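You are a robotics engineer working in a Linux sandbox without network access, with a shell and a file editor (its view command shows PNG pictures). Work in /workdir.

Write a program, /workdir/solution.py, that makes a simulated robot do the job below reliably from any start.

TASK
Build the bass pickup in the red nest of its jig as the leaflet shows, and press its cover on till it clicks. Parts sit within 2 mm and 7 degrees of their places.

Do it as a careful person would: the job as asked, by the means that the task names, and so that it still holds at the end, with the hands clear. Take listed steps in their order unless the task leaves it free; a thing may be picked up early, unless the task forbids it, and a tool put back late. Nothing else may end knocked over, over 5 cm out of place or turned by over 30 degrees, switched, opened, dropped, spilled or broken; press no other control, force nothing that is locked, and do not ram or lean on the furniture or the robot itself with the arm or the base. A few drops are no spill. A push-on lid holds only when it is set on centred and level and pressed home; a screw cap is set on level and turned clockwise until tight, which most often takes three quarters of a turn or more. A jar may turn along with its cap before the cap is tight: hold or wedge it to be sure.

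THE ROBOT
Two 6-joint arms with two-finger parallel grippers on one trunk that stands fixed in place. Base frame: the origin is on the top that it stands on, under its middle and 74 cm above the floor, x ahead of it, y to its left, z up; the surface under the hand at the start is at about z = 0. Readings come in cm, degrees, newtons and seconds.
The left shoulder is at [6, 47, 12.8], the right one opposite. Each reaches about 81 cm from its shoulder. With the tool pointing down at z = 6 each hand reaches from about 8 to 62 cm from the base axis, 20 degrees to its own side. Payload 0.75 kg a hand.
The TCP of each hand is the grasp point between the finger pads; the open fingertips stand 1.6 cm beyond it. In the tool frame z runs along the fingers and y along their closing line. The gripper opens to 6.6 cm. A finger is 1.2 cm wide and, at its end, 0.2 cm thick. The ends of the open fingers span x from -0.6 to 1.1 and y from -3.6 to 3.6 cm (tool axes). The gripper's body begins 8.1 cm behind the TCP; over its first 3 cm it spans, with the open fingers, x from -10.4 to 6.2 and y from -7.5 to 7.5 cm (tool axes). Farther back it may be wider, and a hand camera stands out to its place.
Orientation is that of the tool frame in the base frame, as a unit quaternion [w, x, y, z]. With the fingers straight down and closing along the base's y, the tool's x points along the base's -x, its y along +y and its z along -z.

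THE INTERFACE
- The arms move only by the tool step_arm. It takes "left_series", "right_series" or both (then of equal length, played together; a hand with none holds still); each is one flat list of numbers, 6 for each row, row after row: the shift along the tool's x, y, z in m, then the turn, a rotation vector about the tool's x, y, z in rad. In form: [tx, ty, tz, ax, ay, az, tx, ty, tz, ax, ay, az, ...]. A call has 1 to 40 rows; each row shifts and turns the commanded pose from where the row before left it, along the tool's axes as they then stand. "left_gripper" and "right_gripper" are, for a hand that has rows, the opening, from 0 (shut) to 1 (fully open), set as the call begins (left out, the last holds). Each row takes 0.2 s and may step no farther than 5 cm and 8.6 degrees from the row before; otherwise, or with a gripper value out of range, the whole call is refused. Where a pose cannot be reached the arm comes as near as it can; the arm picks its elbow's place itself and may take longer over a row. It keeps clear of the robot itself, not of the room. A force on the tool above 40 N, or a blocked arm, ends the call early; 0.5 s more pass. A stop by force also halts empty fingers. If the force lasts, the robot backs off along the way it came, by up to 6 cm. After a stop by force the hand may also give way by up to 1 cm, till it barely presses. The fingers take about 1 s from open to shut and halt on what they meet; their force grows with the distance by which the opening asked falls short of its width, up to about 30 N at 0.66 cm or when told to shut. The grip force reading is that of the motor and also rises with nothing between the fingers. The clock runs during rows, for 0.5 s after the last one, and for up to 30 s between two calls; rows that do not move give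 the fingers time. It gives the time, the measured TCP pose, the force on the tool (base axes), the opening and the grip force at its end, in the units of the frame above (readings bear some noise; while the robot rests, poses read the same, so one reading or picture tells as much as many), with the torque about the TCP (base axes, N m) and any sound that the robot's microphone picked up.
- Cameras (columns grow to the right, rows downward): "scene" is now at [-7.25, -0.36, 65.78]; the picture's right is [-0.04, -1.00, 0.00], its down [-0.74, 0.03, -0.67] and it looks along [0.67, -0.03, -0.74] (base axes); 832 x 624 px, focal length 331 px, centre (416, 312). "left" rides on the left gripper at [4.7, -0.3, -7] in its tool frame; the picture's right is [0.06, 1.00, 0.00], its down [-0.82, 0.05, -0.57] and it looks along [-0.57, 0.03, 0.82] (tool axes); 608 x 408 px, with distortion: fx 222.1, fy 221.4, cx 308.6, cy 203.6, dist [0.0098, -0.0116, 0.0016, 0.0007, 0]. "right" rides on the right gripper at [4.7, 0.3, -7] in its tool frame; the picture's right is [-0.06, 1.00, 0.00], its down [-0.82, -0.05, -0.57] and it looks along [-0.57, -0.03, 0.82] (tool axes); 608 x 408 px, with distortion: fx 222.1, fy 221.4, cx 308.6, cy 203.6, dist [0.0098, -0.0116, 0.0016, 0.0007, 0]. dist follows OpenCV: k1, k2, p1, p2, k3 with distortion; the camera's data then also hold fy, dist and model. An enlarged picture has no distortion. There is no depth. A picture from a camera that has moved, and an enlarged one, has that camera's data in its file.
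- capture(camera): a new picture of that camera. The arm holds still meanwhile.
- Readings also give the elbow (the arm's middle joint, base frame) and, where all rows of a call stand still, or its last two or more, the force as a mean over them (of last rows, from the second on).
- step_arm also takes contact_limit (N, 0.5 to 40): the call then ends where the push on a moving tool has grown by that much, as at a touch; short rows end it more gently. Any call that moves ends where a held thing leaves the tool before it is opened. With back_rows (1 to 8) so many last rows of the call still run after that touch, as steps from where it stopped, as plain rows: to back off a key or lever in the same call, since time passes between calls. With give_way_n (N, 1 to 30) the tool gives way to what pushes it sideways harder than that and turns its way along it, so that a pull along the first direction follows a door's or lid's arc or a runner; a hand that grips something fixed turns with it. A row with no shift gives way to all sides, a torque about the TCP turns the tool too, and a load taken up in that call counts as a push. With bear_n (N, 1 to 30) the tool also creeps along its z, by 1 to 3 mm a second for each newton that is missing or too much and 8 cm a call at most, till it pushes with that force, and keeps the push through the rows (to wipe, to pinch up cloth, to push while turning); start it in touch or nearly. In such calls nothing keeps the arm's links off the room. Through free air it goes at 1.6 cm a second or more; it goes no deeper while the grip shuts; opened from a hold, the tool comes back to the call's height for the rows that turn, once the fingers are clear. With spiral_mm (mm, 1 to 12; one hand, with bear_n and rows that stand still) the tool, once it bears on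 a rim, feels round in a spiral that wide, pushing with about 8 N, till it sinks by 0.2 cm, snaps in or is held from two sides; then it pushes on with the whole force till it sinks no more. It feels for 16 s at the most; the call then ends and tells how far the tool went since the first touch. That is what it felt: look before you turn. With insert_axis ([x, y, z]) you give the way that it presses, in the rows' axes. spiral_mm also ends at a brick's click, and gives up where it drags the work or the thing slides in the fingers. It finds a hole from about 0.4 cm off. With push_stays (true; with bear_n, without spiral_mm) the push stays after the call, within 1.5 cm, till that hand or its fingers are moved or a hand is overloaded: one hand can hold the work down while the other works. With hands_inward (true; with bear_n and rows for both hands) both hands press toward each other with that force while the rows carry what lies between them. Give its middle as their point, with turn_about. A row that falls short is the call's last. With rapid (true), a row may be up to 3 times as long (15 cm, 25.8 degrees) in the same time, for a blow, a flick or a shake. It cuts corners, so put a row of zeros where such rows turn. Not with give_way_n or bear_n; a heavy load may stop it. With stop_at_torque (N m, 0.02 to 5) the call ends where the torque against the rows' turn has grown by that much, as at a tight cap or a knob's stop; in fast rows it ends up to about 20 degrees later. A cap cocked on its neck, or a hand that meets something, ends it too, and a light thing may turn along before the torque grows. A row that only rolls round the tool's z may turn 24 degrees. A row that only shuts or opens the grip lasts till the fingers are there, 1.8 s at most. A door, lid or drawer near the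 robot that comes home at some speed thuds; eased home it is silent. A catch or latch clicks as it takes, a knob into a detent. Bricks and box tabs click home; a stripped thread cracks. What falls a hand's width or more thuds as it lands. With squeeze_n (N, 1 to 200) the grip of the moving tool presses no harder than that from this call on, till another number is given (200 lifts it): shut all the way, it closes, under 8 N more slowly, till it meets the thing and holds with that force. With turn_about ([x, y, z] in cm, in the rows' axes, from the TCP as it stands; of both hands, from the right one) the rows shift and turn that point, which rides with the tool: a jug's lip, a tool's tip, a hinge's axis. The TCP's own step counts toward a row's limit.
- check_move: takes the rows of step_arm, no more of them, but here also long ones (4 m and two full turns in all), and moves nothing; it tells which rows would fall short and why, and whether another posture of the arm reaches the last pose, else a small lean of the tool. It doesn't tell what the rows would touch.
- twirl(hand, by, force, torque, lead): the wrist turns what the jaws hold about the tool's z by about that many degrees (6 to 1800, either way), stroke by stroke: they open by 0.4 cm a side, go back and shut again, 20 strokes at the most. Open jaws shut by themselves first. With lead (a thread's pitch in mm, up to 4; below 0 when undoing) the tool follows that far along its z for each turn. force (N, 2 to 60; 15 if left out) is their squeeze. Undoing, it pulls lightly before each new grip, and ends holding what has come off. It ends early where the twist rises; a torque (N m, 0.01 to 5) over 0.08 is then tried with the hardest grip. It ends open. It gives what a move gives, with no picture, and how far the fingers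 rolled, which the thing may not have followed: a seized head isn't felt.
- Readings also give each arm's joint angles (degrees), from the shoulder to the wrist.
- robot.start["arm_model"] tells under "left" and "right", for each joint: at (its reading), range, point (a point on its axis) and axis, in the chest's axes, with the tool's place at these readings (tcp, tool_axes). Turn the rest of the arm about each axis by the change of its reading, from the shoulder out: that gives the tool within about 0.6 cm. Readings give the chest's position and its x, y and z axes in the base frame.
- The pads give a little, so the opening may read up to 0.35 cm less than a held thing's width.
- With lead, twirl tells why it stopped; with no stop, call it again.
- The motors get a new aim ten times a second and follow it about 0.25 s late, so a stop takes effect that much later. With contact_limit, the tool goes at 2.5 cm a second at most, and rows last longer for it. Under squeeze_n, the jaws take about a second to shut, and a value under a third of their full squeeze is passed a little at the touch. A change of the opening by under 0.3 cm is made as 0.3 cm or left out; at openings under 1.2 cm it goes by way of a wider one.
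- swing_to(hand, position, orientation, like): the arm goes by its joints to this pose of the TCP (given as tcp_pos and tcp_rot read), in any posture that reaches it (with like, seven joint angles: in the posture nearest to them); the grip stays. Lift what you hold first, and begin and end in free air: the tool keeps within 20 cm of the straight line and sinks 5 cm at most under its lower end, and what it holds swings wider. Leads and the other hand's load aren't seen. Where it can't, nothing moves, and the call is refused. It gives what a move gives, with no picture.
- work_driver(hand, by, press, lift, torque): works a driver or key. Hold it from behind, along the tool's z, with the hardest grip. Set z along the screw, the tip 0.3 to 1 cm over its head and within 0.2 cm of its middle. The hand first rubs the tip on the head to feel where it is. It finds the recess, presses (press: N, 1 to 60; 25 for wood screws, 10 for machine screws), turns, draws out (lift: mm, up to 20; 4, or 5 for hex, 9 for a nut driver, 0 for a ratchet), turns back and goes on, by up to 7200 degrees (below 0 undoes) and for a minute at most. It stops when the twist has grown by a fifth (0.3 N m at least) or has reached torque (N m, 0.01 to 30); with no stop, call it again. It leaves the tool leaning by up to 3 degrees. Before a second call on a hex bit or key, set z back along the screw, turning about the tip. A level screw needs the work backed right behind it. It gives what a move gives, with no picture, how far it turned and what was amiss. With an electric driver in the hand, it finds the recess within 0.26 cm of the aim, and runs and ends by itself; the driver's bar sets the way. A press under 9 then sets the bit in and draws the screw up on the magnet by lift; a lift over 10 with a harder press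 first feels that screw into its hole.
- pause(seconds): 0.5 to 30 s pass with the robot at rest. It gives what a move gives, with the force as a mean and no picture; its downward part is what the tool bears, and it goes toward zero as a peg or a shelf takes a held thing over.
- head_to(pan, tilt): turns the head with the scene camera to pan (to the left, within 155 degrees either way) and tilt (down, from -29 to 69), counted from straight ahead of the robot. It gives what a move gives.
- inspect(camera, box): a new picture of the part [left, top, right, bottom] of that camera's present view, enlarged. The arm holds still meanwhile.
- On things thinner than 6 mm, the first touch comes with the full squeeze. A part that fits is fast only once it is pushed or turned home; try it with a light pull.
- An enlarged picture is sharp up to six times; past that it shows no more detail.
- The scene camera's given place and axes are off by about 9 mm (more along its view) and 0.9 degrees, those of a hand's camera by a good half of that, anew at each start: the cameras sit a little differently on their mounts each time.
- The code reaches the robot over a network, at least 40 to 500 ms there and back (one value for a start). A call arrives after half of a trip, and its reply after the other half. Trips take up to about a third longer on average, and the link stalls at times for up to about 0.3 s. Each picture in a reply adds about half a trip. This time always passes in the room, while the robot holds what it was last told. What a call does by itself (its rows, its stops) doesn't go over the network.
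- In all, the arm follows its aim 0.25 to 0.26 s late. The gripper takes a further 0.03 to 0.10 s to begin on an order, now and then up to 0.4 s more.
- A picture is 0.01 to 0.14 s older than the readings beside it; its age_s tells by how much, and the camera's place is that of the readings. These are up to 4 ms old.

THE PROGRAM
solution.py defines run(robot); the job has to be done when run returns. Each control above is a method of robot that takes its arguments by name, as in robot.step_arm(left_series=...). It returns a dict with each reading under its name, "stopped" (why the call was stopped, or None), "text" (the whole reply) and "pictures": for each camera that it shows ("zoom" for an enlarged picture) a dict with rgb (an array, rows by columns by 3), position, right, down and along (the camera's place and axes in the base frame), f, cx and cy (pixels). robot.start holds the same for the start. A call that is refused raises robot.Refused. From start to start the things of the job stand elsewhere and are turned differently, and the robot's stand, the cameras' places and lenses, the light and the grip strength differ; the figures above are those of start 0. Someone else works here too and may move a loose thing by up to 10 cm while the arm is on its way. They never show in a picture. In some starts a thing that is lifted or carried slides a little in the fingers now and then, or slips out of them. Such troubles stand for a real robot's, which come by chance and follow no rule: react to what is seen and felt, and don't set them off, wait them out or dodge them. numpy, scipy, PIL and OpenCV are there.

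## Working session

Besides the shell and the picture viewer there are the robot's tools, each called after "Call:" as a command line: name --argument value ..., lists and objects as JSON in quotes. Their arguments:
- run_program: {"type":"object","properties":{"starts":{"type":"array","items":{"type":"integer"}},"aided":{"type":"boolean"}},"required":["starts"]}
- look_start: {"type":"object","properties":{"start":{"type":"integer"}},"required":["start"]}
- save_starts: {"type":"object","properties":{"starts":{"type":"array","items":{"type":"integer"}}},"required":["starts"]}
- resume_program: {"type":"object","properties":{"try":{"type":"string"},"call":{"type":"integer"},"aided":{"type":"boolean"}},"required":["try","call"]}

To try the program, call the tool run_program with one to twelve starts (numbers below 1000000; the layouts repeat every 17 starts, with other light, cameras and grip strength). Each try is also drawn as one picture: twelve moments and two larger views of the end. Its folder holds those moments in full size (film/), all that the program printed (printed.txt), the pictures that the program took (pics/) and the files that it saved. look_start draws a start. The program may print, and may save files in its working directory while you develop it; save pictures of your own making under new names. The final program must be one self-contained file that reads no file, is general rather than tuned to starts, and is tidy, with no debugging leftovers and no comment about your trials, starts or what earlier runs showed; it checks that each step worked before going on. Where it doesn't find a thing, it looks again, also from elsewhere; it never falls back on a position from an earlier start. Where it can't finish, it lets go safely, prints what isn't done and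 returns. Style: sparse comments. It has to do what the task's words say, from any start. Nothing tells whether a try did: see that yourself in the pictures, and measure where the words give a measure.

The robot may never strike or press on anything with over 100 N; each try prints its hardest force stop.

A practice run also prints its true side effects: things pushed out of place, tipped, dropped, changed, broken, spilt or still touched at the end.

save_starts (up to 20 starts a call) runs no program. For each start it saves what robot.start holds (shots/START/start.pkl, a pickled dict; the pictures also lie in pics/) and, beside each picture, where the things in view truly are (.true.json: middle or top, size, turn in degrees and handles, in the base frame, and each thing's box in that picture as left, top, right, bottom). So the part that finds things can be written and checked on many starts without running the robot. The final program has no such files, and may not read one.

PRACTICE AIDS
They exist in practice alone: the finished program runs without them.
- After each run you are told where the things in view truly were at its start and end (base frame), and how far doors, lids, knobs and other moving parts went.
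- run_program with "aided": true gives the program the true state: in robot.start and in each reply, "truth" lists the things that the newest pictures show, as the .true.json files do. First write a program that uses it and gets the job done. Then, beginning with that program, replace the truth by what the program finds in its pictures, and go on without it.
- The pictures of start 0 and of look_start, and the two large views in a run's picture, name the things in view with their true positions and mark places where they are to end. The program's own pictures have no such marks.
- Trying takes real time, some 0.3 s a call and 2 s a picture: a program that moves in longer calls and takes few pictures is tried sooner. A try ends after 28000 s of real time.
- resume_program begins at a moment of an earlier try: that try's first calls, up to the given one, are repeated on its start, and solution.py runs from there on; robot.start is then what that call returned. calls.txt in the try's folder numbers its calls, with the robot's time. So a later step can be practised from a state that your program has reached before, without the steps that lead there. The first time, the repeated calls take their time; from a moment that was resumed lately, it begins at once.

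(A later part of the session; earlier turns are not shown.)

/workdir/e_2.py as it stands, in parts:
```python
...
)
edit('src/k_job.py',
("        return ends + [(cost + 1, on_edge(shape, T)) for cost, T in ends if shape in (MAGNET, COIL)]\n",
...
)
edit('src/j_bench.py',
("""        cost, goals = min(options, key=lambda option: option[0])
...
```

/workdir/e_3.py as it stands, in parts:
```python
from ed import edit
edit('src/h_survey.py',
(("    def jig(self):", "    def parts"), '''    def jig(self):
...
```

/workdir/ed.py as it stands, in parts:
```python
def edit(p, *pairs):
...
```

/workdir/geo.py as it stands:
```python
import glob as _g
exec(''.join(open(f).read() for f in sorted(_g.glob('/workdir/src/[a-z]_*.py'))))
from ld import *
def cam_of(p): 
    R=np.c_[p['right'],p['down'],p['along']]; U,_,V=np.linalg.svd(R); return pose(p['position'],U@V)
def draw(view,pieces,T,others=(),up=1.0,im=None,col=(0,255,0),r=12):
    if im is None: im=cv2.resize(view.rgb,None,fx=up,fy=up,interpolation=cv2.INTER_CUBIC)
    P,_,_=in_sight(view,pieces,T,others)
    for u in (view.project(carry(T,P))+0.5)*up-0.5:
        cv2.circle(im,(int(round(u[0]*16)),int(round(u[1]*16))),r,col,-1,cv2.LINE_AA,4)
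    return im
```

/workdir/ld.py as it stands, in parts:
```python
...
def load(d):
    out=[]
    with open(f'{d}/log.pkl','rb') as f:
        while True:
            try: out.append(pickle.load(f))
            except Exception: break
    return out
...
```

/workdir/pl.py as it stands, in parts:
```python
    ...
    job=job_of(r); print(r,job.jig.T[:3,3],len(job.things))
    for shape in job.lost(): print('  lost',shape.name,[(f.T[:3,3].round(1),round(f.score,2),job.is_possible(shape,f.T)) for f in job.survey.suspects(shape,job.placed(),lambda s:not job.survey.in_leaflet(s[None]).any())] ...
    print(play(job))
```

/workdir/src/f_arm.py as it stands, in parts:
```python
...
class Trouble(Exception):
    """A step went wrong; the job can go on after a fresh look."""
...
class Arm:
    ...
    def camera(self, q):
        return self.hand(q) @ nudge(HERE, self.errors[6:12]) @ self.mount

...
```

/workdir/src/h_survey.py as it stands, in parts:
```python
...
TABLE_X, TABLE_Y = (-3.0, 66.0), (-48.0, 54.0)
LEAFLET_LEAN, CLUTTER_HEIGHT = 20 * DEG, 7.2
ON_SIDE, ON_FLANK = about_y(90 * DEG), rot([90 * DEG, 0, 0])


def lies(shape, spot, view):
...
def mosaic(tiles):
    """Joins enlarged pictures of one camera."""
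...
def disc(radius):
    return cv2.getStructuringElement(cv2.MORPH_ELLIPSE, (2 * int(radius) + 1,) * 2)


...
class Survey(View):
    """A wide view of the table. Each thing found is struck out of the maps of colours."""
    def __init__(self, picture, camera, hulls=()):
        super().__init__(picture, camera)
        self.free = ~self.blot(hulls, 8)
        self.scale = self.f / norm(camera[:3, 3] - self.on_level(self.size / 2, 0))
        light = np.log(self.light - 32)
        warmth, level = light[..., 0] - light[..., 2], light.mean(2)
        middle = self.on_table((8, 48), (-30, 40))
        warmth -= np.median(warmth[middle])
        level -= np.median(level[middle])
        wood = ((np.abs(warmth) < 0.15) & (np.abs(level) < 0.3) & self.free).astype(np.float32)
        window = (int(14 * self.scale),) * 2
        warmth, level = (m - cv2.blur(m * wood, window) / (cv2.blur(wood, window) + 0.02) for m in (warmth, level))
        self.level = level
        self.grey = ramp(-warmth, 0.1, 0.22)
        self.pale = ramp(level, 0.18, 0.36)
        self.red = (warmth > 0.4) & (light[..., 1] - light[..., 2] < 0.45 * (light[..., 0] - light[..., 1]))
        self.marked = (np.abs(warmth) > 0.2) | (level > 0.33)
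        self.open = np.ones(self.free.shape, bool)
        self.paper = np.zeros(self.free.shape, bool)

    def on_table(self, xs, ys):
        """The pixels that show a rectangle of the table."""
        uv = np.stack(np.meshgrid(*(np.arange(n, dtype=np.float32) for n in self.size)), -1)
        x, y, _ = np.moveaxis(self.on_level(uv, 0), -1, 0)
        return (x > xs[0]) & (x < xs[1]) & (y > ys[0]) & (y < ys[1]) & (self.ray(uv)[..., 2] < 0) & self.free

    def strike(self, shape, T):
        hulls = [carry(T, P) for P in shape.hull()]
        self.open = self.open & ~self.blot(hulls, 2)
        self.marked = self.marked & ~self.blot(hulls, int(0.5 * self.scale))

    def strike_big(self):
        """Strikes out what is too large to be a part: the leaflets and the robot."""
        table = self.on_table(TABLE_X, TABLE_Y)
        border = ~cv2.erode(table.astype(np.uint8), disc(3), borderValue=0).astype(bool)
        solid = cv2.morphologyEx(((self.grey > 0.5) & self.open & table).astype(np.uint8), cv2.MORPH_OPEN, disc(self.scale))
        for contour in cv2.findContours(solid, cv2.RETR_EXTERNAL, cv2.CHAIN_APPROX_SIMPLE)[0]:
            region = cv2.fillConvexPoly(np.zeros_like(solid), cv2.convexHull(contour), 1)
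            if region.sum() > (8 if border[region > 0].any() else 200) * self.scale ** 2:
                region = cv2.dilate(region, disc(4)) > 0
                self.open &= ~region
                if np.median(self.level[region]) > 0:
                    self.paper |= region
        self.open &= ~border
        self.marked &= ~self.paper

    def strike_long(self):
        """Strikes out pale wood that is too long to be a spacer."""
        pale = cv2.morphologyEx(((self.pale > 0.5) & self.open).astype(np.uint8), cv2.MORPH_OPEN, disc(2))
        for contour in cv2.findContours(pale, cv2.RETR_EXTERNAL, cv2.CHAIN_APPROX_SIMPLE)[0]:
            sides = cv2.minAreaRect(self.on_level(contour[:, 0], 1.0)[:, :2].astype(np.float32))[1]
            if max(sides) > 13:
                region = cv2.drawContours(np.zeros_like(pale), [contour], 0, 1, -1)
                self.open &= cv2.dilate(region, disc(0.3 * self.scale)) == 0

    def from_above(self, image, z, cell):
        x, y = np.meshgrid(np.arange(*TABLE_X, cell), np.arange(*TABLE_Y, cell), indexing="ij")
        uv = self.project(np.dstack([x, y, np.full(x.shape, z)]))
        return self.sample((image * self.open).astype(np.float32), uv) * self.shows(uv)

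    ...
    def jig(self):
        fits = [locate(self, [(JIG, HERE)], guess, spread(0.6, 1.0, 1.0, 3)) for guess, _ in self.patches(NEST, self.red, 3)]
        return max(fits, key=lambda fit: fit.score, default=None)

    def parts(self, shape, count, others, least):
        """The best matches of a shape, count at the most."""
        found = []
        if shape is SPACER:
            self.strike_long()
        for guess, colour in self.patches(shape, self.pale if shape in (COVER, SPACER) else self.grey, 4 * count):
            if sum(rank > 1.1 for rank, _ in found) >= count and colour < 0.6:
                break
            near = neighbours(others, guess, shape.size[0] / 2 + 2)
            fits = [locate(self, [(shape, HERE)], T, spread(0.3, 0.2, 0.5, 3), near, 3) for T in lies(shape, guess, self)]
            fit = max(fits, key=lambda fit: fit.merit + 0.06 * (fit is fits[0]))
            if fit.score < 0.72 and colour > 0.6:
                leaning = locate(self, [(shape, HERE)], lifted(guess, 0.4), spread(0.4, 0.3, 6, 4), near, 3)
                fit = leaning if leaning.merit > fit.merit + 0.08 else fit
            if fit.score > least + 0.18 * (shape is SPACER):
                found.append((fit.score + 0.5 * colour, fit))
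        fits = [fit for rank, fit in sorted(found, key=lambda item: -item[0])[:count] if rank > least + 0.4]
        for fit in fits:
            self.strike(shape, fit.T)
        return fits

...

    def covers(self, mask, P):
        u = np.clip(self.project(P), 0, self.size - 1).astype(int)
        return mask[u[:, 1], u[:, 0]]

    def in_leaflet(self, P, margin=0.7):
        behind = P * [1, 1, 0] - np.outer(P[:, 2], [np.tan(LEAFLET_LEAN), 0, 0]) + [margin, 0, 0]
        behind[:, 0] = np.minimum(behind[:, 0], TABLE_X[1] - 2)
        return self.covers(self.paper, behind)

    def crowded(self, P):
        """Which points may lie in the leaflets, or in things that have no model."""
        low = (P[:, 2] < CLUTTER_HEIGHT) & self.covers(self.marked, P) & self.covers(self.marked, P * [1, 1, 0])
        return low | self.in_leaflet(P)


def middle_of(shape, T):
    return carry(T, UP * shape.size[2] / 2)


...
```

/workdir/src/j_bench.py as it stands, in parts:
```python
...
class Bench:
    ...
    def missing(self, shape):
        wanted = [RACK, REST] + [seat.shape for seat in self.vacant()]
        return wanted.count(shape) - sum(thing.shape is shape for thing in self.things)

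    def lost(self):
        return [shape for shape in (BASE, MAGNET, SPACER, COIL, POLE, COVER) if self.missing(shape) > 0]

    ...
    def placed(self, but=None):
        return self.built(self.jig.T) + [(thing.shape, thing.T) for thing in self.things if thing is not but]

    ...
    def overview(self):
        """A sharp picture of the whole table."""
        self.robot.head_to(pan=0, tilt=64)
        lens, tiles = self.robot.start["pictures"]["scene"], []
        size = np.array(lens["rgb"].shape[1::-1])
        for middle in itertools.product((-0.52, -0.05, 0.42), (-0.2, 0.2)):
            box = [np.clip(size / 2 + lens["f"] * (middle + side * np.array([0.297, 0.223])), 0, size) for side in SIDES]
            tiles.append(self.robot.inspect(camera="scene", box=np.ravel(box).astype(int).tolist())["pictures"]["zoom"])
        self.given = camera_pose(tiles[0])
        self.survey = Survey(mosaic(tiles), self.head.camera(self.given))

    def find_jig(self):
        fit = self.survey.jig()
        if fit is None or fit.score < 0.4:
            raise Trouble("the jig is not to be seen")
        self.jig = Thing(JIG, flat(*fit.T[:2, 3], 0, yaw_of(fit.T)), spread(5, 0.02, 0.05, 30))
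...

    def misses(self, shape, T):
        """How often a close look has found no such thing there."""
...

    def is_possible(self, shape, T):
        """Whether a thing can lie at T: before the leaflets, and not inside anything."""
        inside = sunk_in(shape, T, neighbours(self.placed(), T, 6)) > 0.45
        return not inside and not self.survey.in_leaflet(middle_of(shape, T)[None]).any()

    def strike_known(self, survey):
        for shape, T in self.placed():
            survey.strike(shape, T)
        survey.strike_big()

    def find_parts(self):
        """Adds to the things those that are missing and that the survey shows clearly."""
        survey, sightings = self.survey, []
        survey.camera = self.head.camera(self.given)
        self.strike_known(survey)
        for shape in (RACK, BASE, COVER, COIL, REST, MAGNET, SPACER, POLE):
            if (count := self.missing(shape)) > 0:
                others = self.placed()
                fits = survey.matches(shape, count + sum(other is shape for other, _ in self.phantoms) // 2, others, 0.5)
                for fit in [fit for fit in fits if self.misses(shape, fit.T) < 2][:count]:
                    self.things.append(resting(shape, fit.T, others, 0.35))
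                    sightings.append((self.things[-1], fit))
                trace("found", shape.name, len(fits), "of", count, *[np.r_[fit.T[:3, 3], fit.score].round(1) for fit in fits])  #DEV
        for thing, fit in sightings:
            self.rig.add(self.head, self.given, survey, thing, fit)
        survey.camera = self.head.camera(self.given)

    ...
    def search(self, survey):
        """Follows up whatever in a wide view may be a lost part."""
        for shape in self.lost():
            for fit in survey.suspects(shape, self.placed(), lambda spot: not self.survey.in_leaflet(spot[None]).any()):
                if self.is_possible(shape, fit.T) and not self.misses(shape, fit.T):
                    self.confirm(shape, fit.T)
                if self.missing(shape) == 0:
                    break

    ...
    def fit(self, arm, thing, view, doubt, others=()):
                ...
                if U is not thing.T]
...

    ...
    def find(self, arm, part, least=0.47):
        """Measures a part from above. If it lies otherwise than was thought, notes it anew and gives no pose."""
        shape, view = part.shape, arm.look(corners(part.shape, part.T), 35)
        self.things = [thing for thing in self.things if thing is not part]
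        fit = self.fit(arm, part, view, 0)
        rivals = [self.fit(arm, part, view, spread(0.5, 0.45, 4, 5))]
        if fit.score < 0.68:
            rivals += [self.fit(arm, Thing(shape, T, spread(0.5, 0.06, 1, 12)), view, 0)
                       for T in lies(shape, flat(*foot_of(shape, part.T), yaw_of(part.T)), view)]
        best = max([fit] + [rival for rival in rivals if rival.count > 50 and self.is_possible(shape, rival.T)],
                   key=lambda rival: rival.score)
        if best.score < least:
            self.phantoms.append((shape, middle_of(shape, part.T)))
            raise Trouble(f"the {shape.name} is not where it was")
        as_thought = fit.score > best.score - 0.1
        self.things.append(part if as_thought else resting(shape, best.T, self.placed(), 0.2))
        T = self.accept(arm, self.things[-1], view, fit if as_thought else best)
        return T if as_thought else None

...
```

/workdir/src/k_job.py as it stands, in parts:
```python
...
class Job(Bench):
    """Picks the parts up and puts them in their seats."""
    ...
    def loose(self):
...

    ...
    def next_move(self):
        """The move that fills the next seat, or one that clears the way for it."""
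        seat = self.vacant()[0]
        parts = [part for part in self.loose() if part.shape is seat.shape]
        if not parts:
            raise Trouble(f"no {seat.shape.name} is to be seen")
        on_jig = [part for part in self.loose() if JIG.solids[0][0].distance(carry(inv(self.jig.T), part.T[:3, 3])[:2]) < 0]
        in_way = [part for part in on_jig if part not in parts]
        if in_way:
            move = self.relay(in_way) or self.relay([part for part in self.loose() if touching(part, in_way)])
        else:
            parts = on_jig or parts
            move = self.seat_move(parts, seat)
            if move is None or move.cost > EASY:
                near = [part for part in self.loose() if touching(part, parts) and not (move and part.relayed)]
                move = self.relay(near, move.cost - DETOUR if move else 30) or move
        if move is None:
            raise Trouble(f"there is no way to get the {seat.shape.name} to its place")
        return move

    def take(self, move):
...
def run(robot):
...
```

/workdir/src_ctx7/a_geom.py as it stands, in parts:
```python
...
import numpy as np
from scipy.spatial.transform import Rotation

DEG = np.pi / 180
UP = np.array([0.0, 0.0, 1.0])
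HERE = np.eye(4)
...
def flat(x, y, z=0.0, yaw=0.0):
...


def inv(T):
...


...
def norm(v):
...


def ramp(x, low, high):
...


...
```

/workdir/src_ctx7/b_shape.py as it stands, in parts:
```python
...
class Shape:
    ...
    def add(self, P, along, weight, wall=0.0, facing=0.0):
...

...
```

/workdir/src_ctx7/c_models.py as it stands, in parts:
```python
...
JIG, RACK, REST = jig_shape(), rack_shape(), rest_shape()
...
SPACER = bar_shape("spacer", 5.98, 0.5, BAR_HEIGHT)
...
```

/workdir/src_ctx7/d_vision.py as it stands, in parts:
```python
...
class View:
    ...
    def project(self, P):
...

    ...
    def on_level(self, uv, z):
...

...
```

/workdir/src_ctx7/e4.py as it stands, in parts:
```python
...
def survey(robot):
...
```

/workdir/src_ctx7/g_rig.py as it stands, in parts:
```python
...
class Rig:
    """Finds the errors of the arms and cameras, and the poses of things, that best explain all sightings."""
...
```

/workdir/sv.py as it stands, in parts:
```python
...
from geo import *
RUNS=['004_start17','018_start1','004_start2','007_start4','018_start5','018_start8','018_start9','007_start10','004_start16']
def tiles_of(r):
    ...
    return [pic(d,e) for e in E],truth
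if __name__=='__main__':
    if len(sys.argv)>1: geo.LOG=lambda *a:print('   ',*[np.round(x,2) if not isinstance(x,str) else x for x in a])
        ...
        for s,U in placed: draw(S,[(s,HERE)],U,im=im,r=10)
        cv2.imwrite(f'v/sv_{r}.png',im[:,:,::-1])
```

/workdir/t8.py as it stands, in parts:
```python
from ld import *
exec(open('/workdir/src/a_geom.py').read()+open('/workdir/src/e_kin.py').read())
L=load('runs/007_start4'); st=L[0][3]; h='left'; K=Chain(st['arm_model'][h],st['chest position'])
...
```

```bash
cd /workdir; cat > sv2.py <<'E'
from sv import *
import os,pickle
geo.trace=lambda *a,level=1:None
geo.note=lambda *a,**k:None
geo.true_near=lambda p:''
class R: pass
def truth_of(s):
    out=[]
    for k in [s%17]+[x for x in range(100,159) if x%17==s%17]:
        for t in json.load(open(sorted(glob.glob(f'shots/{k}/pics/*scene*.true.json'))[0]))['things']:
            if 'centre' in t and not any(norm(np.subtract(t['centre'],o['centre']))<0.6 for o in out): out.append(t)
    return out
def job_of(r):
    s=int(r.split('start')[1]); rb=R(); rb.start=pickle.load(open(f'shots/{s%17}/start.pkl','rb')); job=Job(rb); job.rig=Rig([job.head,*job.arms])
    T,_=tiles_of(r); job.given=cam_of(T[0]); job.survey=Survey(mosaic(T),job.given); job.find_jig(); job.find_parts(); job.truth=truth_of(s)
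    return job
ALL=[r for r in sorted(os.listdir('runs')) if r[:3] in ('025','021','020','017','016') or r in ('018_start9',)]
if __name__=='__main__':
  for r in [r for r in ALL if any(a in r for a in sys.argv[1:])] or ALL:
    job=job_of(r); S=job.survey; bad=[]
    for t in job.loose():
        m=middle_of(t.shape,t.T); e=min([norm((x['centre']-m)[:2]) for x in job.truth if t.shape.name.split()[-1] in x['name']],default=99)
        if e>3.2: bad.append(f'{t.shape.name}{m.round(0)}')
    paper=[t.shape.name for t in job.things if S.in_leaflet(middle_of(t.shape,t.T)[None]).any()]
    lf=[x['centre'] for x in job.truth if x['name']=='leaflet']
    print(r,'lost',[(s.name,job.missing(s)) for s in (RACK,REST,*job.lost()) if job.missing(s)],'BAD' if bad else '',*bad,'PAPER' if paper else '',*paper,'NOLEAF' if lf and not S.in_leaflet(np.array([[lf[0][0]-2,lf[0][1]+d,6] for d in (-13,0,13)])).all() else '',flush=True)
    im=S.rgb.copy(); im[S.paper]=im[S.paper]*0.7; im[S.marked,2]=255
    for s,U in job.placed(): draw(S,[(s,HERE)],U,im=im,r=14)
    cv2.imwrite(f'v/sv_{r}.png',cv2.resize(im[:,:,::-1],None,fx=.6,fy=.6,interpolation=cv2.INTER_AREA))
E
python3 sv2.py 025; python3 - <<'E'
from sv2 import *
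for r in [r for r in ALL if r[:3]=='025']+['021_start21','021_start13']:
    T,_=tiles_of(r); S=Survey(mosaic(T),cam_of(T[0])); j=S.jig(); tr=truth_of(int(r.split('start')[1]))
    jy={13:13,3:3,-2:-2}[min((13,3,-2),key=lambda y:abs(y-j.T[1,3]))]
    S.camera=flat(33.9,jy,0,np.pi/2)@inv(j.T)@S.camera
    L=np.log(S.light-32); W=L[...,0]-L[...,2]; o=[]
    def col(P,rad=1):
        u=S.project(np.array(P,float)).astype(int); return S.rgb[u[1]-rad:u[1]+rad+1,u[0]-rad:u[0]+rad+1].reshape(-1,3),S.level[u[1]-rad:u[1]+rad+1,u[0]-rad:u[0]+rad+1].ravel()
    for t in tr:
        if 'spacer' in t['name']:
            c,l=col(np.add(t['centre'],[0,0,.4]),12); k=l>np.percentile(l,88); o.append(f"sp {c[k].mean(0).astype(int)} {l[k].mean():.2f} wood {np.median(c,0).astype(int)}")
    print(r,*o)
E
```

```text
025_start100 lost []   
025_start105 lost []   
025_start115 lost []   
025_start120 lost [('pole piece', 1)]   
025_start121 lost []   
025_start125 lost []   
025_start149 lost []   
025_start157 lost []   NOLEAF
025_start100 sp [253 253 241] 0.42 wood [195 159 128] sp [253 253 240] 0.44 wood [174 140 112]
025_start105 sp [252 241 204] 0.54 wood [154 127 100] sp [252 243 207] 0.55 wood [160 131 101]
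025_start115 sp [227 220 197] 0.54 wood [138 121 101] sp [226 220 196] 0.57 wood [118 100  84]
025_start120 sp [254 253 223] 0.46 wood [160 123  92] sp [254 253 207] 0.48 wood [167 152 115]
025_start121 sp [249 248 227] 0.54 wood [146 133 119] sp [242 241 220] 0.56 wood [103  99  85]
025_start125 sp [252 253 244] 0.48 wood [185 155 132] sp [253 252 233] 0.47 wood [170 145 123]
025_start149 sp [250 228 191] 0.56 wood [150 126  98] sp [248 222 183] 0.59 wood [126  98  77]
025_start157 sp [253 220 183] 0.43 wood [202 135 102] sp [253 204 159] 0.51 wood [151  97  70]
021_start21 sp [253 253 252] 0.27 wood [223 186 152] sp [253 253 252] 0.28 wood [204 172 138]
021_start13 sp [247 246 221] 0.47 wood [166 140 113] sp [247 247 226] 0.50 wood [153 125  98]
```

```bash
cd /workdir; python3 -c "
import cv2,numpy as np
a=[cv2.imread(f'v/sv_025_start{s}.png') for s in (157,120)]
w=min(x.shape[1] for x in a); cv2.imwrite('v/a.png',np.vstack([x[:,:w] for x in a]))"
```

```text
(no output)
```

View /workdir/v/a.png

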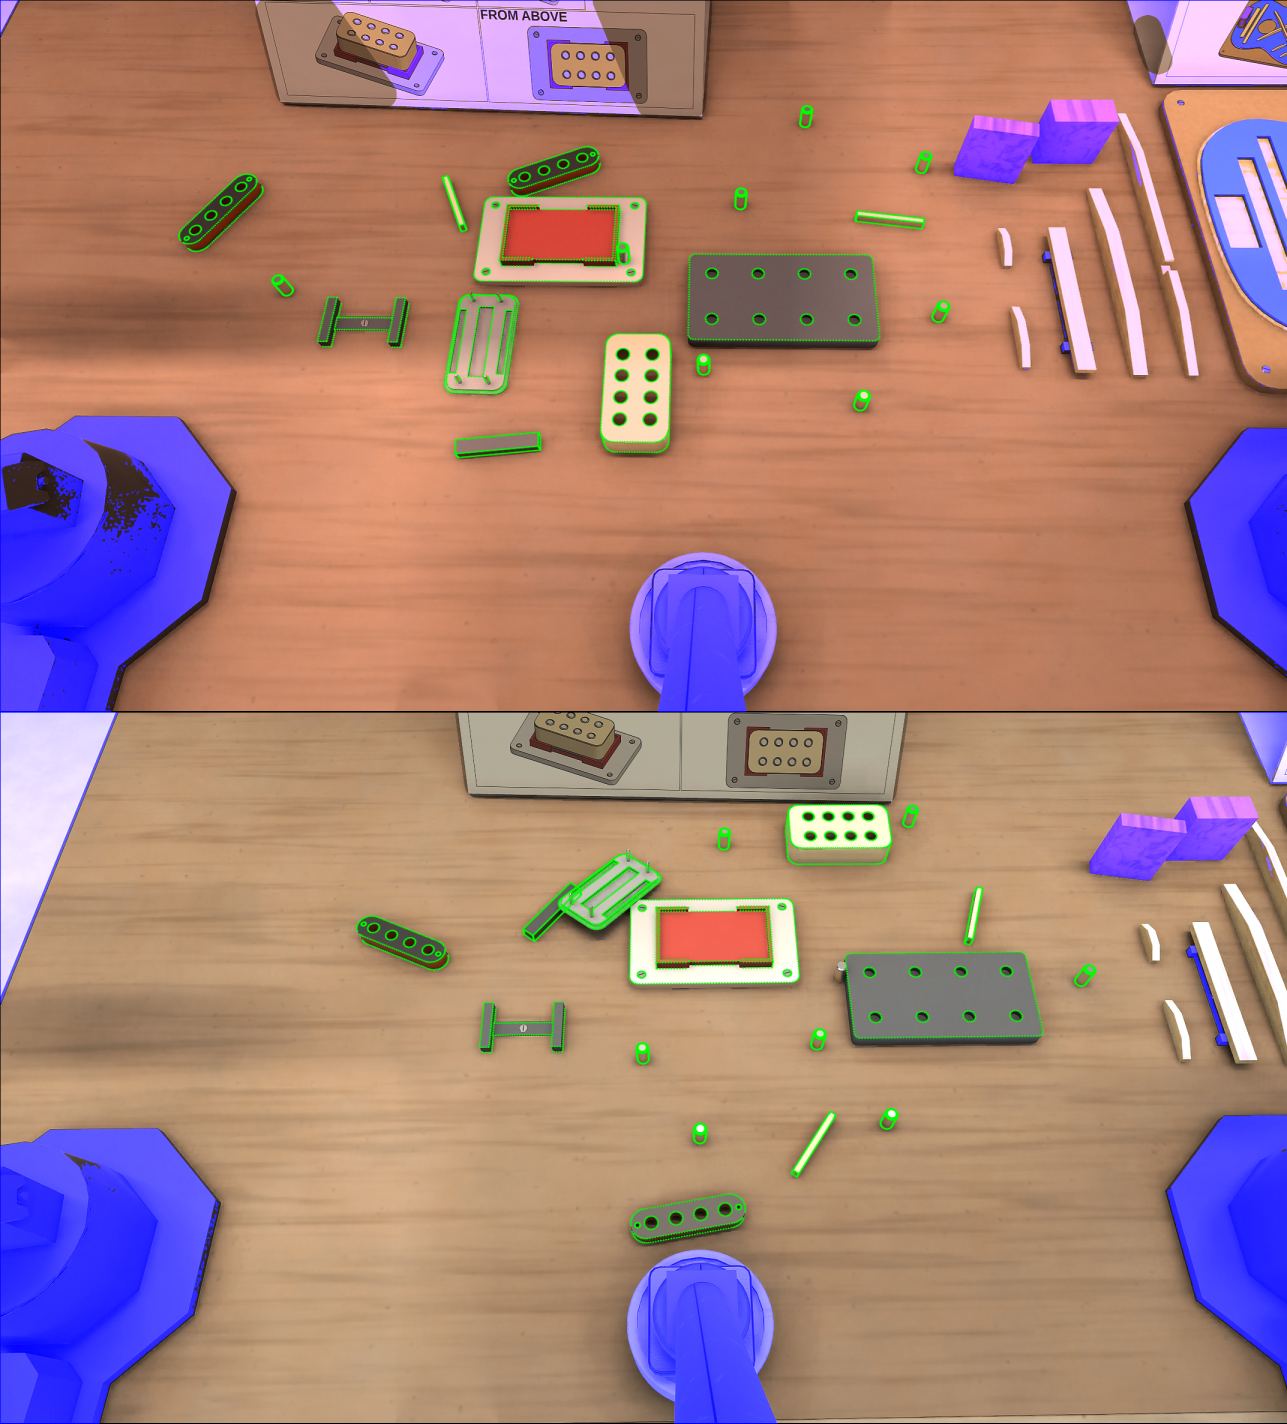

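```bash
cd /workdir; python3 - <<'E'
from ed import edit
edit('src/a_geom.py',("from scipy.spatial.transform","from scipy import ndimage\nfrom scipy.spatial.transform"))
edit('src/j_bench.py',("pan=0, tilt=64","pan=0, tilt=62"),
("        survey.strike_big()\n","        survey.strike_big(self.survey.in_leaflet)\n"),
("        survey.camera = self.head.camera(self.given)\n        self.strike_known(survey)\n","        survey.camera = self.head.camera(self.given)\n        survey.find_leaflets()\n        self.strike_known(survey)\n"),
("self.survey.in_leaflet(middle_of(shape, T)[None]).any()","self.survey.in_leaflet(middle_of(shape, T))"),
("self.survey.in_leaflet(spot[None]).any()","self.survey.in_leaflet(spot)"),
("""        if best.score < least:
""","""        if best.score < max(least, SURE_SPACER * (shape is SPACER)):
"""))
edit('src/h_survey.py',
("LEAFLET_LEAN, CLUTTER_HEIGHT = 20 * DEG, 7.2\n","LEAFLET_LEAN, CLUTTER_HEIGHT = 20 * DEG, 7.2\n# Other pale sticks lie about, so a spacer has to match well.\nSURE_SPACER = 0.72\n"),
("        self.pale = ramp(level, 0.18, 0.36)\n","        headroom = np.log(263) - light.mean(2) + level\n        self.pale = ramp(level / np.clip(headroom, 0.1, 0.5), 0.36, 0.72)\n"),
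("(level > 0.33)","(self.pale > 0.83)"),
("        self.paper = np.zeros(self.free.shape, bool)\n","        self.leaflets = None\n"),
(("    def on_table(self","    def strike(self"),'''    def ground(self):
        """The point of the table's plane that each pixel looks at."""
        return self.on_level(np.stack(np.meshgrid(*(np.arange(n, dtype=np.float32) for n in self.size)), -1), 0)

    def on_table(self, xs, ys):
        """The pixels that show a rectangle of the table."""
        x, y, _ = np.moveaxis(P := self.ground(), -1, 0)
        ahead = (P - self.camera[:3, 3]) @ self.camera[:3, 2] > 0
        return (x > xs[0]) & (x < xs[1]) & (y > ys[0]) & (y < ys[1]) & ahead & self.free

    def find_leaflets(self):
        """Notes, for each y, the x from which on the back of the table is covered over a wide stretch."""
        cell = 0.2
        gain = np.cumsum(self.from_above(self.marked, 0, cell)[::-1][:int(22 / cell)] - 0.35, 0)
        front = np.where(gain.max(0) > 1.5 / cell, TABLE_X[1] - (gain.argmax(0) + 1.5) * cell, 200)
        front = ndimage.minimum_filter1d(ndimage.median_filter(front, int(27 / cell), mode="nearest"), int(2 / cell))
        self.leaflets = np.arange(*TABLE_Y, cell), front

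    def in_leaflet(self, P, margin=0.7):
        return P[..., 0] - P[..., 2] * np.tan(LEAFLET_LEAN) + margin > np.interp(P[..., 1], *self.leaflets)

'''),
(("    def strike_big(self","    def strike_long(self"),'''    def strike_big(self, in_leaflet):
        """Strikes out the leaflets, the robot, and what reaches in from the sides."""
        P = self.ground()
        self.marked &= ~in_leaflet(P)
        self.open &= self.on_table(TABLE_X, TABLE_Y) & ~in_leaflet(P, 0.3) & (np.linalg.norm(P, axis=2) > 6)
        rim = (P[..., 1] < TABLE_Y[0] + 1) | (P[..., 1] > TABLE_Y[1] - 1)
        solid = cv2.morphologyEx(((self.grey > 0.5) & self.open).astype(np.uint8), cv2.MORPH_OPEN, disc(self.scale))
        for contour in cv2.findContours(solid, cv2.RETR_EXTERNAL, cv2.CHAIN_APPROX_SIMPLE)[0]:
            region = cv2.fillConvexPoly(np.zeros_like(solid), cv2.convexHull(contour), 1)
            if rim[region > 0].any():
                self.open &= cv2.dilate(region, disc(4)) == 0

'''),
("if fit.score > least + 0.18 * (shape is SPACER):","if fit.score > least + (SURE_SPACER - 0.5) * (shape is SPACER):"),
(("    def covers(self","    def crowded(self"),'''    def is_marked(self, P):
        u = np.clip(self.project(P), 0, self.size - 1).astype(int)
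        return self.marked[u[:, 1], u[:, 0]]

'''),
("self.covers(self.marked, P) & self.covers(self.marked, P * [1, 1, 0])","self.is_marked(P) & self.is_marked(P * [1, 1, 0])"),
)
edit('src/k_job.py',("""        if move is None:
            raise Trouble(f"there is no way""","""        if move is None:
            self.things = [thing for thing in self.things if thing not in (in_way or parts)]
            self.phantoms += [(part.shape, middle_of(part.shape, part.T)) for part in in_way or parts]
            raise Trouble(f"there is no way"""))
E
cat ed.py; sed -n '/def ground/,/def from_above/p' src/h_survey.py | grep -n "def "; sed -i 's/im\[S.paper\]=im\[S.paper\]\*0.7/m=S.in_leaflet(S.ground(),0); im[m]=im[m]*0.7/' sv2.py; python3 build.py; python3 names.py; time python3 sv2.py 025 021_start13 021_start21
```

```text
def edit(p, *pairs):
    s=open(p).read()
    for a,b in pairs:
        if isinstance(a,tuple):
            i=s.index(a[0]); j=s.index(a[1],i) if a[1] else len(s); s=s[:i]+b+s[j:]
        else:
            assert s.count(a)==1,(p,a,s.count(a))
            s=s.replace(a,b)
    open(p,'w').write(s)
1:    def ground(self):
5:    def on_table(self, xs, ys):
11:    def find_leaflets(self):
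19:    def in_leaflet(self, P, margin=0.7):
22:    def strike(self, shape, T):
27:    def strike_big(self, in_leaflet):
39:    def strike_long(self):
48:    def from_above(self, image, z, cell):
2171 lines
undefined []
unused []
unknown attrs []
021_start13 lost []   
021_start21 lost []   
025_start100 lost []   
025_start105 lost []   
025_start115 lost []   
025_start120 lost [] BAD pole piece[ 63. -23.   0.]  
025_start121 lost []   
025_start125 lost []   
025_start149 lost []   
025_start157 lost []   
real	1m15.673s
user	1m15.493s
sys	0m2.755s
```

```bash
cd /workdir; python3 - <<'E'
from ed import edit
edit('src/h_survey.py',
('''    def ground(self):
        """The point of the table's plane that each pixel looks at."""
        return self.on_level(np.stack(np.meshgrid(*(np.arange(n, dtype=np.float32) for n in self.size)), -1), 0)
''','''    def ground(self, z=0.0):
        """The point of a level plane that each pixel looks at."""
        return self.on_level(np.stack(np.meshgrid(*(np.arange(n, dtype=np.float32) for n in self.size)), -1), z)
'''),
('''        self.marked &= ~in_leaflet(P)
        self.open &= self.on_table(TABLE_X, TABLE_Y) & ~in_leaflet(P, 0.3) & (np.linalg.norm(P, axis=2) > 6)
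''','''        paper = np.any([in_leaflet(self.ground(z), 0.3) for z in (0, 3, 6)], 0)
        self.marked &= ~paper
        self.open &= self.on_table(TABLE_X, TABLE_Y) & ~paper & (np.linalg.norm(P, axis=2) > 6)
'''))
E
sed -i 's/m=S.in_leaflet(S.ground(),0); im\[m\]=im\[m\]\*0.7/m=S.in_leaflet(S.ground(),0); im[m]=im[m]*0.7; im[~S.open,0]\/\/=2/' sv2.py;  python3 sv2.py 025_start120 025_start157; python3 -c "
import cv2,numpy as np
a=[cv2.imread(f'v/sv_025_start{s}.png')[:330] for s in (157,120)]
w=min(x.shape[1] for x in a); cv2.imwrite('v/a.png',np.vstack([x[:,:w] for x in a]))"
```

```text
025_start120 lost [] BAD pole piece[ 60. -23.   0.]  
025_start157 lost []   
```

View /workdir/v/a.png

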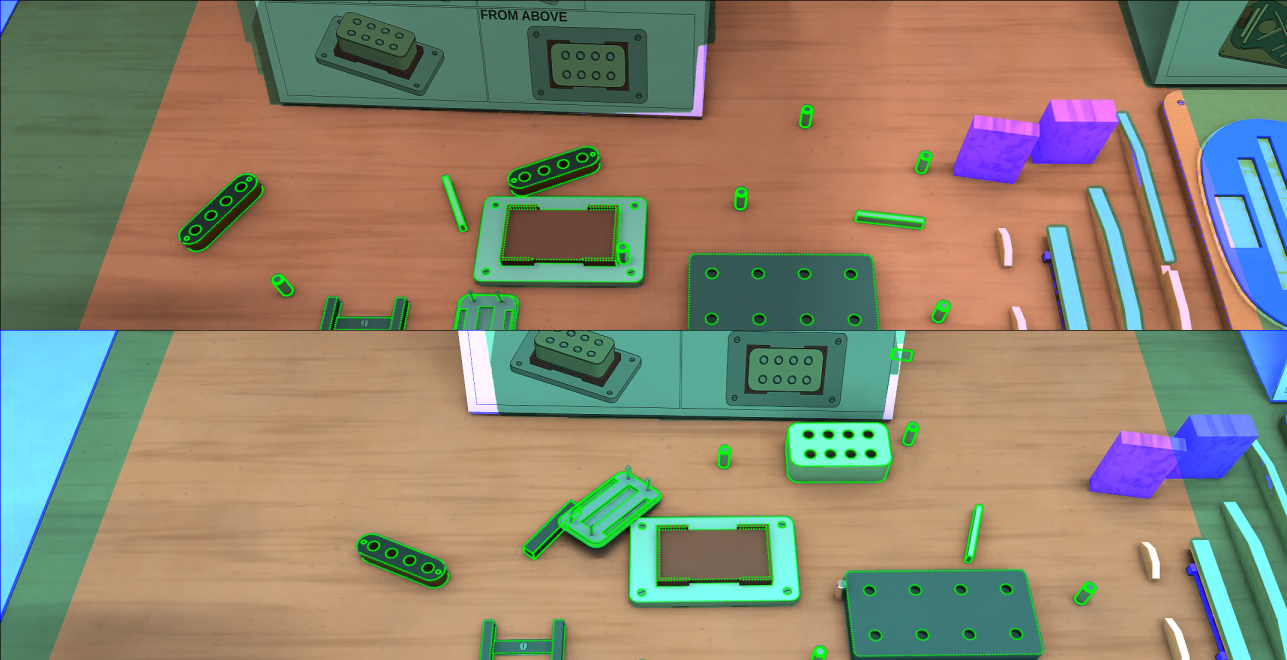

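```bash
cd /workdir; python3 - <<'E'
from ed import edit
edit('src/a_geom.py',("from scipy import ndimage\n",""),("from scipy.spatial.transform import Rotation\n","from scipy.spatial.transform import Rotation\nfrom scipy.stats import siegelslopes\n"))
edit('src/h_survey.py',
(("    def find_leaflets(self","    def strike(self"),'''    def find_leaflets(self):
        """Notes the lines from which on the back of the table is covered: first and last y, slope and offset."""
        cell = 0.2
        gain = np.cumsum(self.from_above(self.marked, 0, cell)[::-1][:int(22 / cell)] - 0.3, 0)
        covered = gain.max(0) > 1.5 / cell
        x, y = TABLE_X[1] - (gain.argmax(0)[covered] + 1.5) * cell, np.arange(*TABLE_Y, cell)[covered]
        runs = np.split(np.arange(len(y)), np.flatnonzero(np.diff(y) > 9) + 1)
        self.leaflets = [(*y[run[[0, -1]]], *siegelslopes(x[run], y[run])) for run in runs if len(run) > 3 / cell]

    def in_leaflet(self, P, margin=0.7):
        x, y, inside = P[..., 0] - P[..., 2] * np.tan(LEAFLET_LEAN), P[..., 1], np.zeros(P.shape[:-1], bool)
        for first, last, slope, offset in self.leaflets:
            inside |= (x + margin > offset + slope * y) & (y > first - 0.5 - margin) & (y < last + 0.5 + margin)
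        return inside

'''),("self.leaflets = None","self.leaflets = []"))
E
cat >> sv2.py <<'E'
    if lf: print('      ',np.round([(a,b,np.degrees(s),o+s*(a+b)/2-lf[0][0],(a+b)/2-lf[0][1]) for a,b,s,o in S.leaflets],1).tolist())
E
(python3 sv2.py 025 016 > v/o1.txt &  python3 sv2.py 021 020_start1 020_start3 020_start7 020_start8 017_start5 > v/o2.txt; wait); cat v/o1.txt v/o2.txt | paste - - | cut -c1-200
```

```text
016_start0 lost []   	       [[-48.0, -42.6, 0.0, -8.0, -67.0], [2.2, 49.2, 2.2, -8.8, 4.0]]
016_start10 lost []   	       [[-34.4, 13.2, -0.7, -9.6, -1.8]]
016_start2 lost []   	       [[-31.6, 16.8, 0.6, -9.6, -2.1]]
016_start4 lost []   	       [[-48.0, -43.0, -0.0, -5.6, -66.6], [1.0, 49.0, 2.9, -8.4, 3.9]]
025_start100 lost []   	       [[-14.4, 31.6, -1.0, -10.7, 0.5]]
025_start105 lost []   	       [[-15.0, 29.8, 2.4, -9.7, -0.9]]
025_start115 lost []   	       [[-24.6, 20.6, 2.4, -8.0, 0.1]]
025_start120 lost [('pole piece', 1)]   	       [[-22.8, 23.2, 1.0, -9.1, -0.3]]
025_start121 lost []   	       [[-30.4, 17.6, 0.0, -9.5, -1.1]]
025_start125 lost []   	       [[-11.2, 33.8, 3.3, -9.4, 0.7]]
025_start149 lost []   	       [[-25.4, 20.8, 1.5, -9.5, -0.2]]
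025_start157 lost []   	       [[-1.2, 46.4, 3.5, -9.1, 1.5]]
017_start5 lost []   	       [[-23.8, 23.8, -2.6, -10.2, -1.0]]
020_start1 lost [('pole piece', 1)]   	       [[-24.0, 23.8, 2.2, -10.1, -0.6]]
020_start11 lost []   	       [[-15.8, 32.0, -1.3, -9.6, 1.8]]
020_start12 lost []   	       [[-17.6, 29.4, -1.4, -9.6, 0.1]]
020_start3 lost []   	       [[-14.6, 32.4, 2.4, -10.0, 0.6]]
020_start7 lost []   	       [[-48.0, -32.6, 0.0, -14.7, -54.9], [-5.8, 41.4, 1.8, -8.0, 3.2]]
020_start8 lost []   	       [[-48.0, -43.0, 0.0, -5.0, -64.4], [-1.2, 46.2, 3.9, -7.8, 3.6]]
021_start11 lost []   	       [[-15.8, 32.0, -1.6, -9.7, 1.8]]
021_start13 lost []   	       [[-26.0, 22.6, 2.3, -10.3, 0.4]]
021_start14 lost [('cover', 1)]   	       [[-24.4, 32.0, -4.0, -9.2, -1.3]]
021_start15 lost []   	       [[-14.0, 34.2, -1.1, -9.8, 2.0]]
021_start19 lost []   	       [[-30.0, 18.0, -0.0, -9.1, -0.7]]
021_start21 lost []   	       [[-48.0, -43.6, -0.0, -6.2, -66.9], [0.2, 49.0, 2.2, -9.7, 3.5]]
021_start26 lost [('rest', 1)]   	       [[-17.0, 30.2, 2.6, -10.3, -0.4]]
021_start34 lost []   	       [[-48.0, -43.8, 2.7, -9.1, -67.6], [1.0, 48.0, 2.9, -9.1, 2.8]]
```

```bash
cd /workdir; python3 - <<'E'
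from ed import edit
edit('src/h_survey.py',
(("    def find_leaflets(self","    def in_leaflet(self"),'''    def find_leaflets(self):
        """Notes the feet of the leaflets, which hide the back of the table: first and last y, slope and offset."""
        cell, eye = 0.2, self.camera[:3, 3]
        back = self.from_above(self.marked, 0, cell)[::-1][:110]
        hidden = back[:20].mean(0) > 0.5
        x = TABLE_X[1] - (np.cumsum(back - 0.3, 0).argmax(0)[hidden] + 1.5) * cell
        y = np.arange(*TABLE_Y, cell)[hidden]
        for run in np.split(np.arange(len(y)), np.flatnonzero(np.diff(y) > 10) + 1):
            if len(run) > 15:
                slope, offset = siegelslopes(x[run], y[run])
                start = eye[0] - eye[2] * np.tan(LEAFLET_LEAN)
                share = (offset - start) / (TABLE_X[1] - 10 * cell - start)
                self.leaflets.append((*(eye[1] + share * (y[run[[0, -1]]] - eye[1])), slope, offset))

'''),("for z in (0, 3, 6)","for z in (0, 4, 8, 12)"))
E
sed -i 's/np.round(\[(a,b,np.degrees(s)/np.round([(b-a,np.degrees(s)/' sv2.py
(python3 sv2.py 025 016 > v/o1.txt &  python3 sv2.py 021 020_start1 020_start3 020_start7 020_start8 017_start5 > v/o2.txt; wait); cat v/o1.txt v/o2.txt | paste - - | cut -c4-200 | tr -d '\t'
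```

```text
_start0 lost []          [[4.8, 0.0, -8.0, -62.2], [41.1, 2.1, -8.9, 0.8]]
_start10 lost []          [[41.2, -0.4, -9.6, -0.4]]
_start2 lost []          [[41.4, 0.6, -9.6, -1.0]]
_start4 lost []          [[4.4, -0.0, -5.6, -61.6], [40.8, 2.9, -8.6, -0.0]]
_start100 lost []   NOLEAF       []
_start105 lost []   NOLEAF       []
_start115 lost []   NOLEAF       []
_start120 lost [('pole piece', 1)]   NOLEAF       []
_start121 lost []          [[41.1, 0.0, -9.5, -0.2]]
_start125 lost []   NOLEAF       []
_start149 lost []   NOLEAF       []
_start157 lost []          [[40.1, 3.5, -9.3, -2.1]]
_start5 lost []          [[41.3, -2.6, -10.2, -1.0]]
_start1 lost [] BAD pole piece[61. 23.  0.]         [[41.2, 2.2, -10.1, -0.6]]
_start11 lost []          [[41.5, -1.3, -9.6, 0.8]]
_start12 lost []          [[41.6, -1.3, -9.6, -0.5]]
_start3 lost []          [[41.0, 2.4, -10.0, -0.5]]
_start7 lost []          [[4.9, 4.8, -4.9, -57.3], [40.9, 1.8, -8.0, 0.8]]
_start8 lost []          [[4.5, 0.0, -5.0, -59.8], [40.5, 3.9, -8.0, 0.3]]
_start11 lost []          [[41.3, -1.6, -9.7, 0.7]]
_start13 lost []          [[41.2, 2.2, -10.3, 0.6]]
_start14 lost []          [[41.6, -4.1, -9.4, 1.4]]
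_start15 lost []          [[41.4, -1.1, -9.8, 0.6]]
_start19 lost []          [[41.3, -0.0, -9.1, 0.1]]
_start21 lost []          [[3.9, -0.0, -6.2, -61.5], [40.8, 2.2, -9.9, -0.5]]
_start26 lost [('rest', 1)]          [[41.1, 2.6, -10.4, -1.2]]
_start34 lost []          [[3.8, 2.7, -8.9, -63.2], [40.8, 2.8, -9.3, -0.4]]
```

```bash
cd /workdir; python3 - <<'E'
from ed import edit
edit('src/j_bench.py',("tilt=62","tilt=61"))
edit('src/h_survey.py',
('''        back = self.from_above(self.marked, 0, cell)[::-1][:110]
''','''        rows = int((min(self.on_level([self.size[0] / 2, 30], 0)[0], TABLE_X[1]) - TABLE_X[0]) / cell)
        back, rear = self.from_above(self.marked, 0, cell)[rows - 1:rows - 110:-1], TABLE_X[0] + rows * cell
'''),("x = TABLE_X[1] - (np.cumsum","x = rear - (np.cumsum"),("(TABLE_X[1] - 10 * cell - start)","(rear - 10 * cell - start)"),
("in_leaflet(self.ground(z), 0.3)","in_leaflet(self.ground(z), 0.3 + z / 4)"))
E
(python3 sv2.py 025 > v/o1.txt &  python3 sv2.py 021_start14 021_start21 020_start1 020_start7 016_start0 > v/o2.txt; wait); cat v/o1.txt v/o2.txt | paste - - | cut -c4-200 | tr -d '\t'; sed -i 's/S.in_leaflet(s\[None\]).any()/S.in_leaflet(s)/; s/job.survey.in_leaflet(s\[None\]).any()/job.survey.in_leaflet(s)/' pl.py; python3 pl.py 021_start13 021_start14 021_start34 021_start21 2>&1 | cut -c1-330
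```

```text
_start100 lost []          [[41.6, -1.0, -10.7, -0.2]]
_start105 lost []          [[41.4, 2.4, -9.7, -1.4]]
_start115 lost []          [[41.6, 2.3, -8.0, 0.2]]
_start120 lost [('pole piece', 1)]          [[41.7, 0.0, -9.1, -0.2]]
_start121 lost []          [[41.5, -0.0, -9.5, -0.3]]
_start125 lost []          [[41.0, 3.3, -9.5, -0.3]]
_start149 lost []          [[41.6, 1.3, -9.5, 0.0]]
_start157 lost []          [[40.7, 3.5, -9.3, -1.8]]
_start0 lost []          [[4.8, 0.0, -8.0, -62.2], [41.1, 2.1, -8.9, 0.8]]
_start1 lost [] BAD pole piece[54. 22.  0.]         [[41.2, 2.2, -10.1, -0.6]]
_start11 lost []          [[41.5, -1.4, -9.6, 0.8]]
_start12 lost []          [[41.6, -1.3, -9.6, -0.5]]
_start7 lost []          [[4.9, 4.8, -4.9, -57.3], [40.9, 1.8, -8.0, 0.8]]
_start14 lost []          [[41.6, -4.1, -9.4, 1.4]]
_start21 lost []          [[3.9, -0.0, -6.2, -61.5], [40.8, 2.2, -9.9, -0.5]]
021_start13 [33.94  3.   -0.  ] 17
bas l 0.7 | mag r 1.1 L8/8 | spa r 0.9 L8/8 | spa r 1.8 L10/8 | coi l 0.0 | coi l 1.5 | pol l 1.7 L8/8 | pol l 1.3 | pol l 1.3 | pol l 1.4 | pol r 1.6 | pol r 1.7 L8/8 | pol l 2.1 L16/16 | pol r 2.1 L16/16 | cov r 1.1 L8/8
021_start14 [33.91  2.99 -0.  ] 17
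bas r 1.9 L12/8 | mag l 0.1 | spa r 0.8 L8/8 | spa r 1.5 L8/8 | coi l 0.0 | coi l 1.4 | pol l 1.7 L8/8 | pol l 1.4 | pol l 1.3 | pol l 1.3 | pol l 1.5 | pol l 1.7 L8/8 | pol r 2.0 L16/16 | pol r 2.1 L16/16 | cov r 1.2 L8/8
021_start34 [33.92 13.01  0.  ] 17
bas l 0.0 | mag l 0.8 L8/8 | spa l 0.3 | spa l 3.5 L35/35 | coi l 0.0 | coi l 1.4 | pol l 1.3 | pol l 1.3 | pol l 1.3 | pol l 1.7 L8/8 | pol r 2.7 L24/25 | pol r 2.8 L35/35 | pol l 2.9 L35/35 | RELAY pol r 2.7 L45/45 w0.95/1.9 [62. -5.]>[22.  8.] | pol l 1.3 | cov r 3.4 L35/35
021_start21 [33.9  13.01  0.  ] 17
RELAY pol l 0.0 w0.95/1.9 [32.  7.]>[44. 28.] | bas l 0.0 | mag l 0.0 | spa l 0.1 | RELAY spa r 0.5 w0.495/1.5 [ 36. -17.]>[15. -3.] | spa l 0.1 | coi l 0.0 | coi l 1.4 | pol l 1.3 | pol l 1.3 | pol l 1.3 | pol l 1.9 L8/8 | pol l 2.1 L16/16 | pol r 2.8 L35/35 | pol r 3.4 L34/35 | RELAY pol r 0.1 w0.95/1.9 [ 42. -20.]>[15. -3.] |
```

```bash
cd /workdir; python3 - <<'E'
from ed import edit
edit('src/j_bench.py',("""                for fit in [fit for fit in fits if self.misses(shape, fit.T) < 2][:count]:
""","""                fits = [fit for fit in fits if self.misses(shape, fit.T) < 2 and not survey.in_leaflet(fit.T[:3, 3], 2)]
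                for fit in fits[:count]:
"""))
E
sed -n '60,80p' runs/021_start21/trace.txt | cut -c1-190; grep -E "^ *(14[2-9]|15[0-9]|16[01]) " runs/021_start14/trace.txt | cut -c1-190 | tail -28
```

```text
  75   trim 0 [-0.24  0.14 -0.27  0.25  0.43 -0.13]
  75  at grasp [ 0.24 -0.14  0.27 -0.25 -0.43  0.13]
  76  gripped 4.67 33.00 [ 0.25 -0.16  0.38 -0.29 -0.44  0.14]
  77  travel 0.63 3 6.30
  79   in hand 0.79 463 [ 0.04  0.04 -0.1  -0.07 -0.03  0.07] | 0.79 463 [ 0.   -0.17 -0.17]  TRUE pickup base plate [-0.29, 0.37, -0.05] tilt 0
  79  sight jig 0.89 208 0.26 [ 0.24  0.06  0.13  0.02  0.01 -0.01]
  81   in hand 0.81 463 [-0.01  0.07 -0.07 -0.03 -0.01  0.09] | 0.81 463 [-0.05 -0.14 -0.09]  TRUE pickup base plate [-0.27, 0.44, 0.03] tilt 0
  81  sight jig 0.86 251 0.80 [ 0.28 -0.33  0.18 -0.02 -0.03  0.03]
  83   trim 2 [ 0.13  0.02  0.33  0.18 -0.05  0.07]
  84   sink 0.35 0.13 [ 0.01 -0.74]
  85   sink 0.35 0.05 [ 0.02 -0.75]
  86   sink 0.35 0.12 [ 0.45 -0.9 ]
  87   sink 0.20 -0.00 [ 0.1  -1.42]
  88   sink 0.26 0.01 [-0.05 -0.88]
  88  sunk base plate 0.19 0.00 [-0.05 -0.88  1.89 -0.12  0.15  0.07]
  90  travel 0.63 3 6.30
  92  sight jig 0.67 469 2.29 [ 0.01  0.18 -0.44  0.09 -0.52 -0.  ]
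  92   measure base plate 0.42 655 16.15 [-0.97 -1.3   0.06 -0.02  0.03  0.79]
  92   measure base plate 0.70 666 2.04 [-1.44 -0.08  2.08  0.11  2.04  0.13]
  92 CHECK base plate False 0.42 0.28 0.70 0.38 TRUE pickup base plate [-0.22, 0.26, 0.2] tilt 2
  92 TROUBLE the base plate is not in its place
 142   sink 0.70 0.57 [0.58 0.24]
 143   sink 0.27 0.30 [ 0.62 -0.23]
 143   trim 0 [-0.62  0.23  0.3   0.71 -0.32 -0.07]
 143  at grasp [ 0.62 -0.23 -0.3  -0.71  0.32  0.07]
 144  gripped 0.42 17.10 [ 0.51 -0.25 -0.   -0.68  0.38  0.21]
 145  travel 0.63 3 6.30
 147   in hand 0.77 62 [ 0.75 -0.1  -0.22  0.17  0.06 -0.07] | 0.87 64 [-0.39 -4.27  4.6 ]  TRUE maple spacer [-0.47, 0.59, 0.03] tilt 0
 147  sight jig 0.90 189 0.69 [-0.14 -0.18 -0.03 -0.05  0.28  0.02]
 147   measure base plate 0.83 255 0.04 [-0.12 -0.04 -0.    0.02  0.01  0.2 ]
 149   in hand 0.81 60 [-0.5  -0.23  0.06 -0.18 -0.01 -0.25] | 0.92 63 [-0.47 -4.71  5.34]  TRUE maple spacer [-0.46, 0.65, 0.0] tilt 0
 149  sight jig 0.89 181 0.70 [-0.27  0.08 -0.22 -0.    0.2   0.03]
 149   measure base plate 0.79 232 0.04 [-0.16 -0.05  0.    0.02 -0.01  0.17]
 154   trim 4 [-0.23  0.32  1.   -0.29  0.38 -0.07]
 155   sink 0.35 0.28 [-0.    0.99]
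 156   sink 0.12 0.01 [ 0.15 -0.68]
 157   sink 0.16 -0.03 [-0.21  1.01]
 157  sunk spacer 0.14 0.00 [-0.21  1.01  1.36  0.45 -0.08 -0.05]
 159  travel 0.63 3 6.30
 161  sight jig 0.85 439 0.43 [ 0.22 -0.05 -0.04  0.19 -0.   -0.02]
 161   measure base plate 0.78 407 0.85 [-0.    0.05  0.06 -0.05  0.01  0.28]
 161   measure spacer 0.82 134 38.78 [ 1.13 -0.97  0.04  0.   -0.1  -2.57]
 161   measure spacer 0.89 133 2.34 [ 1.57  0.43  1.27  1.33 -1.52 -1.35]
 161 CHECK spacer False 0.82 0.31 0.89 0.21 TRUE maple spacer [-0.56, 0.76, 0.21] tilt 3
 161 TROUBLE the spacer is not in its place
```

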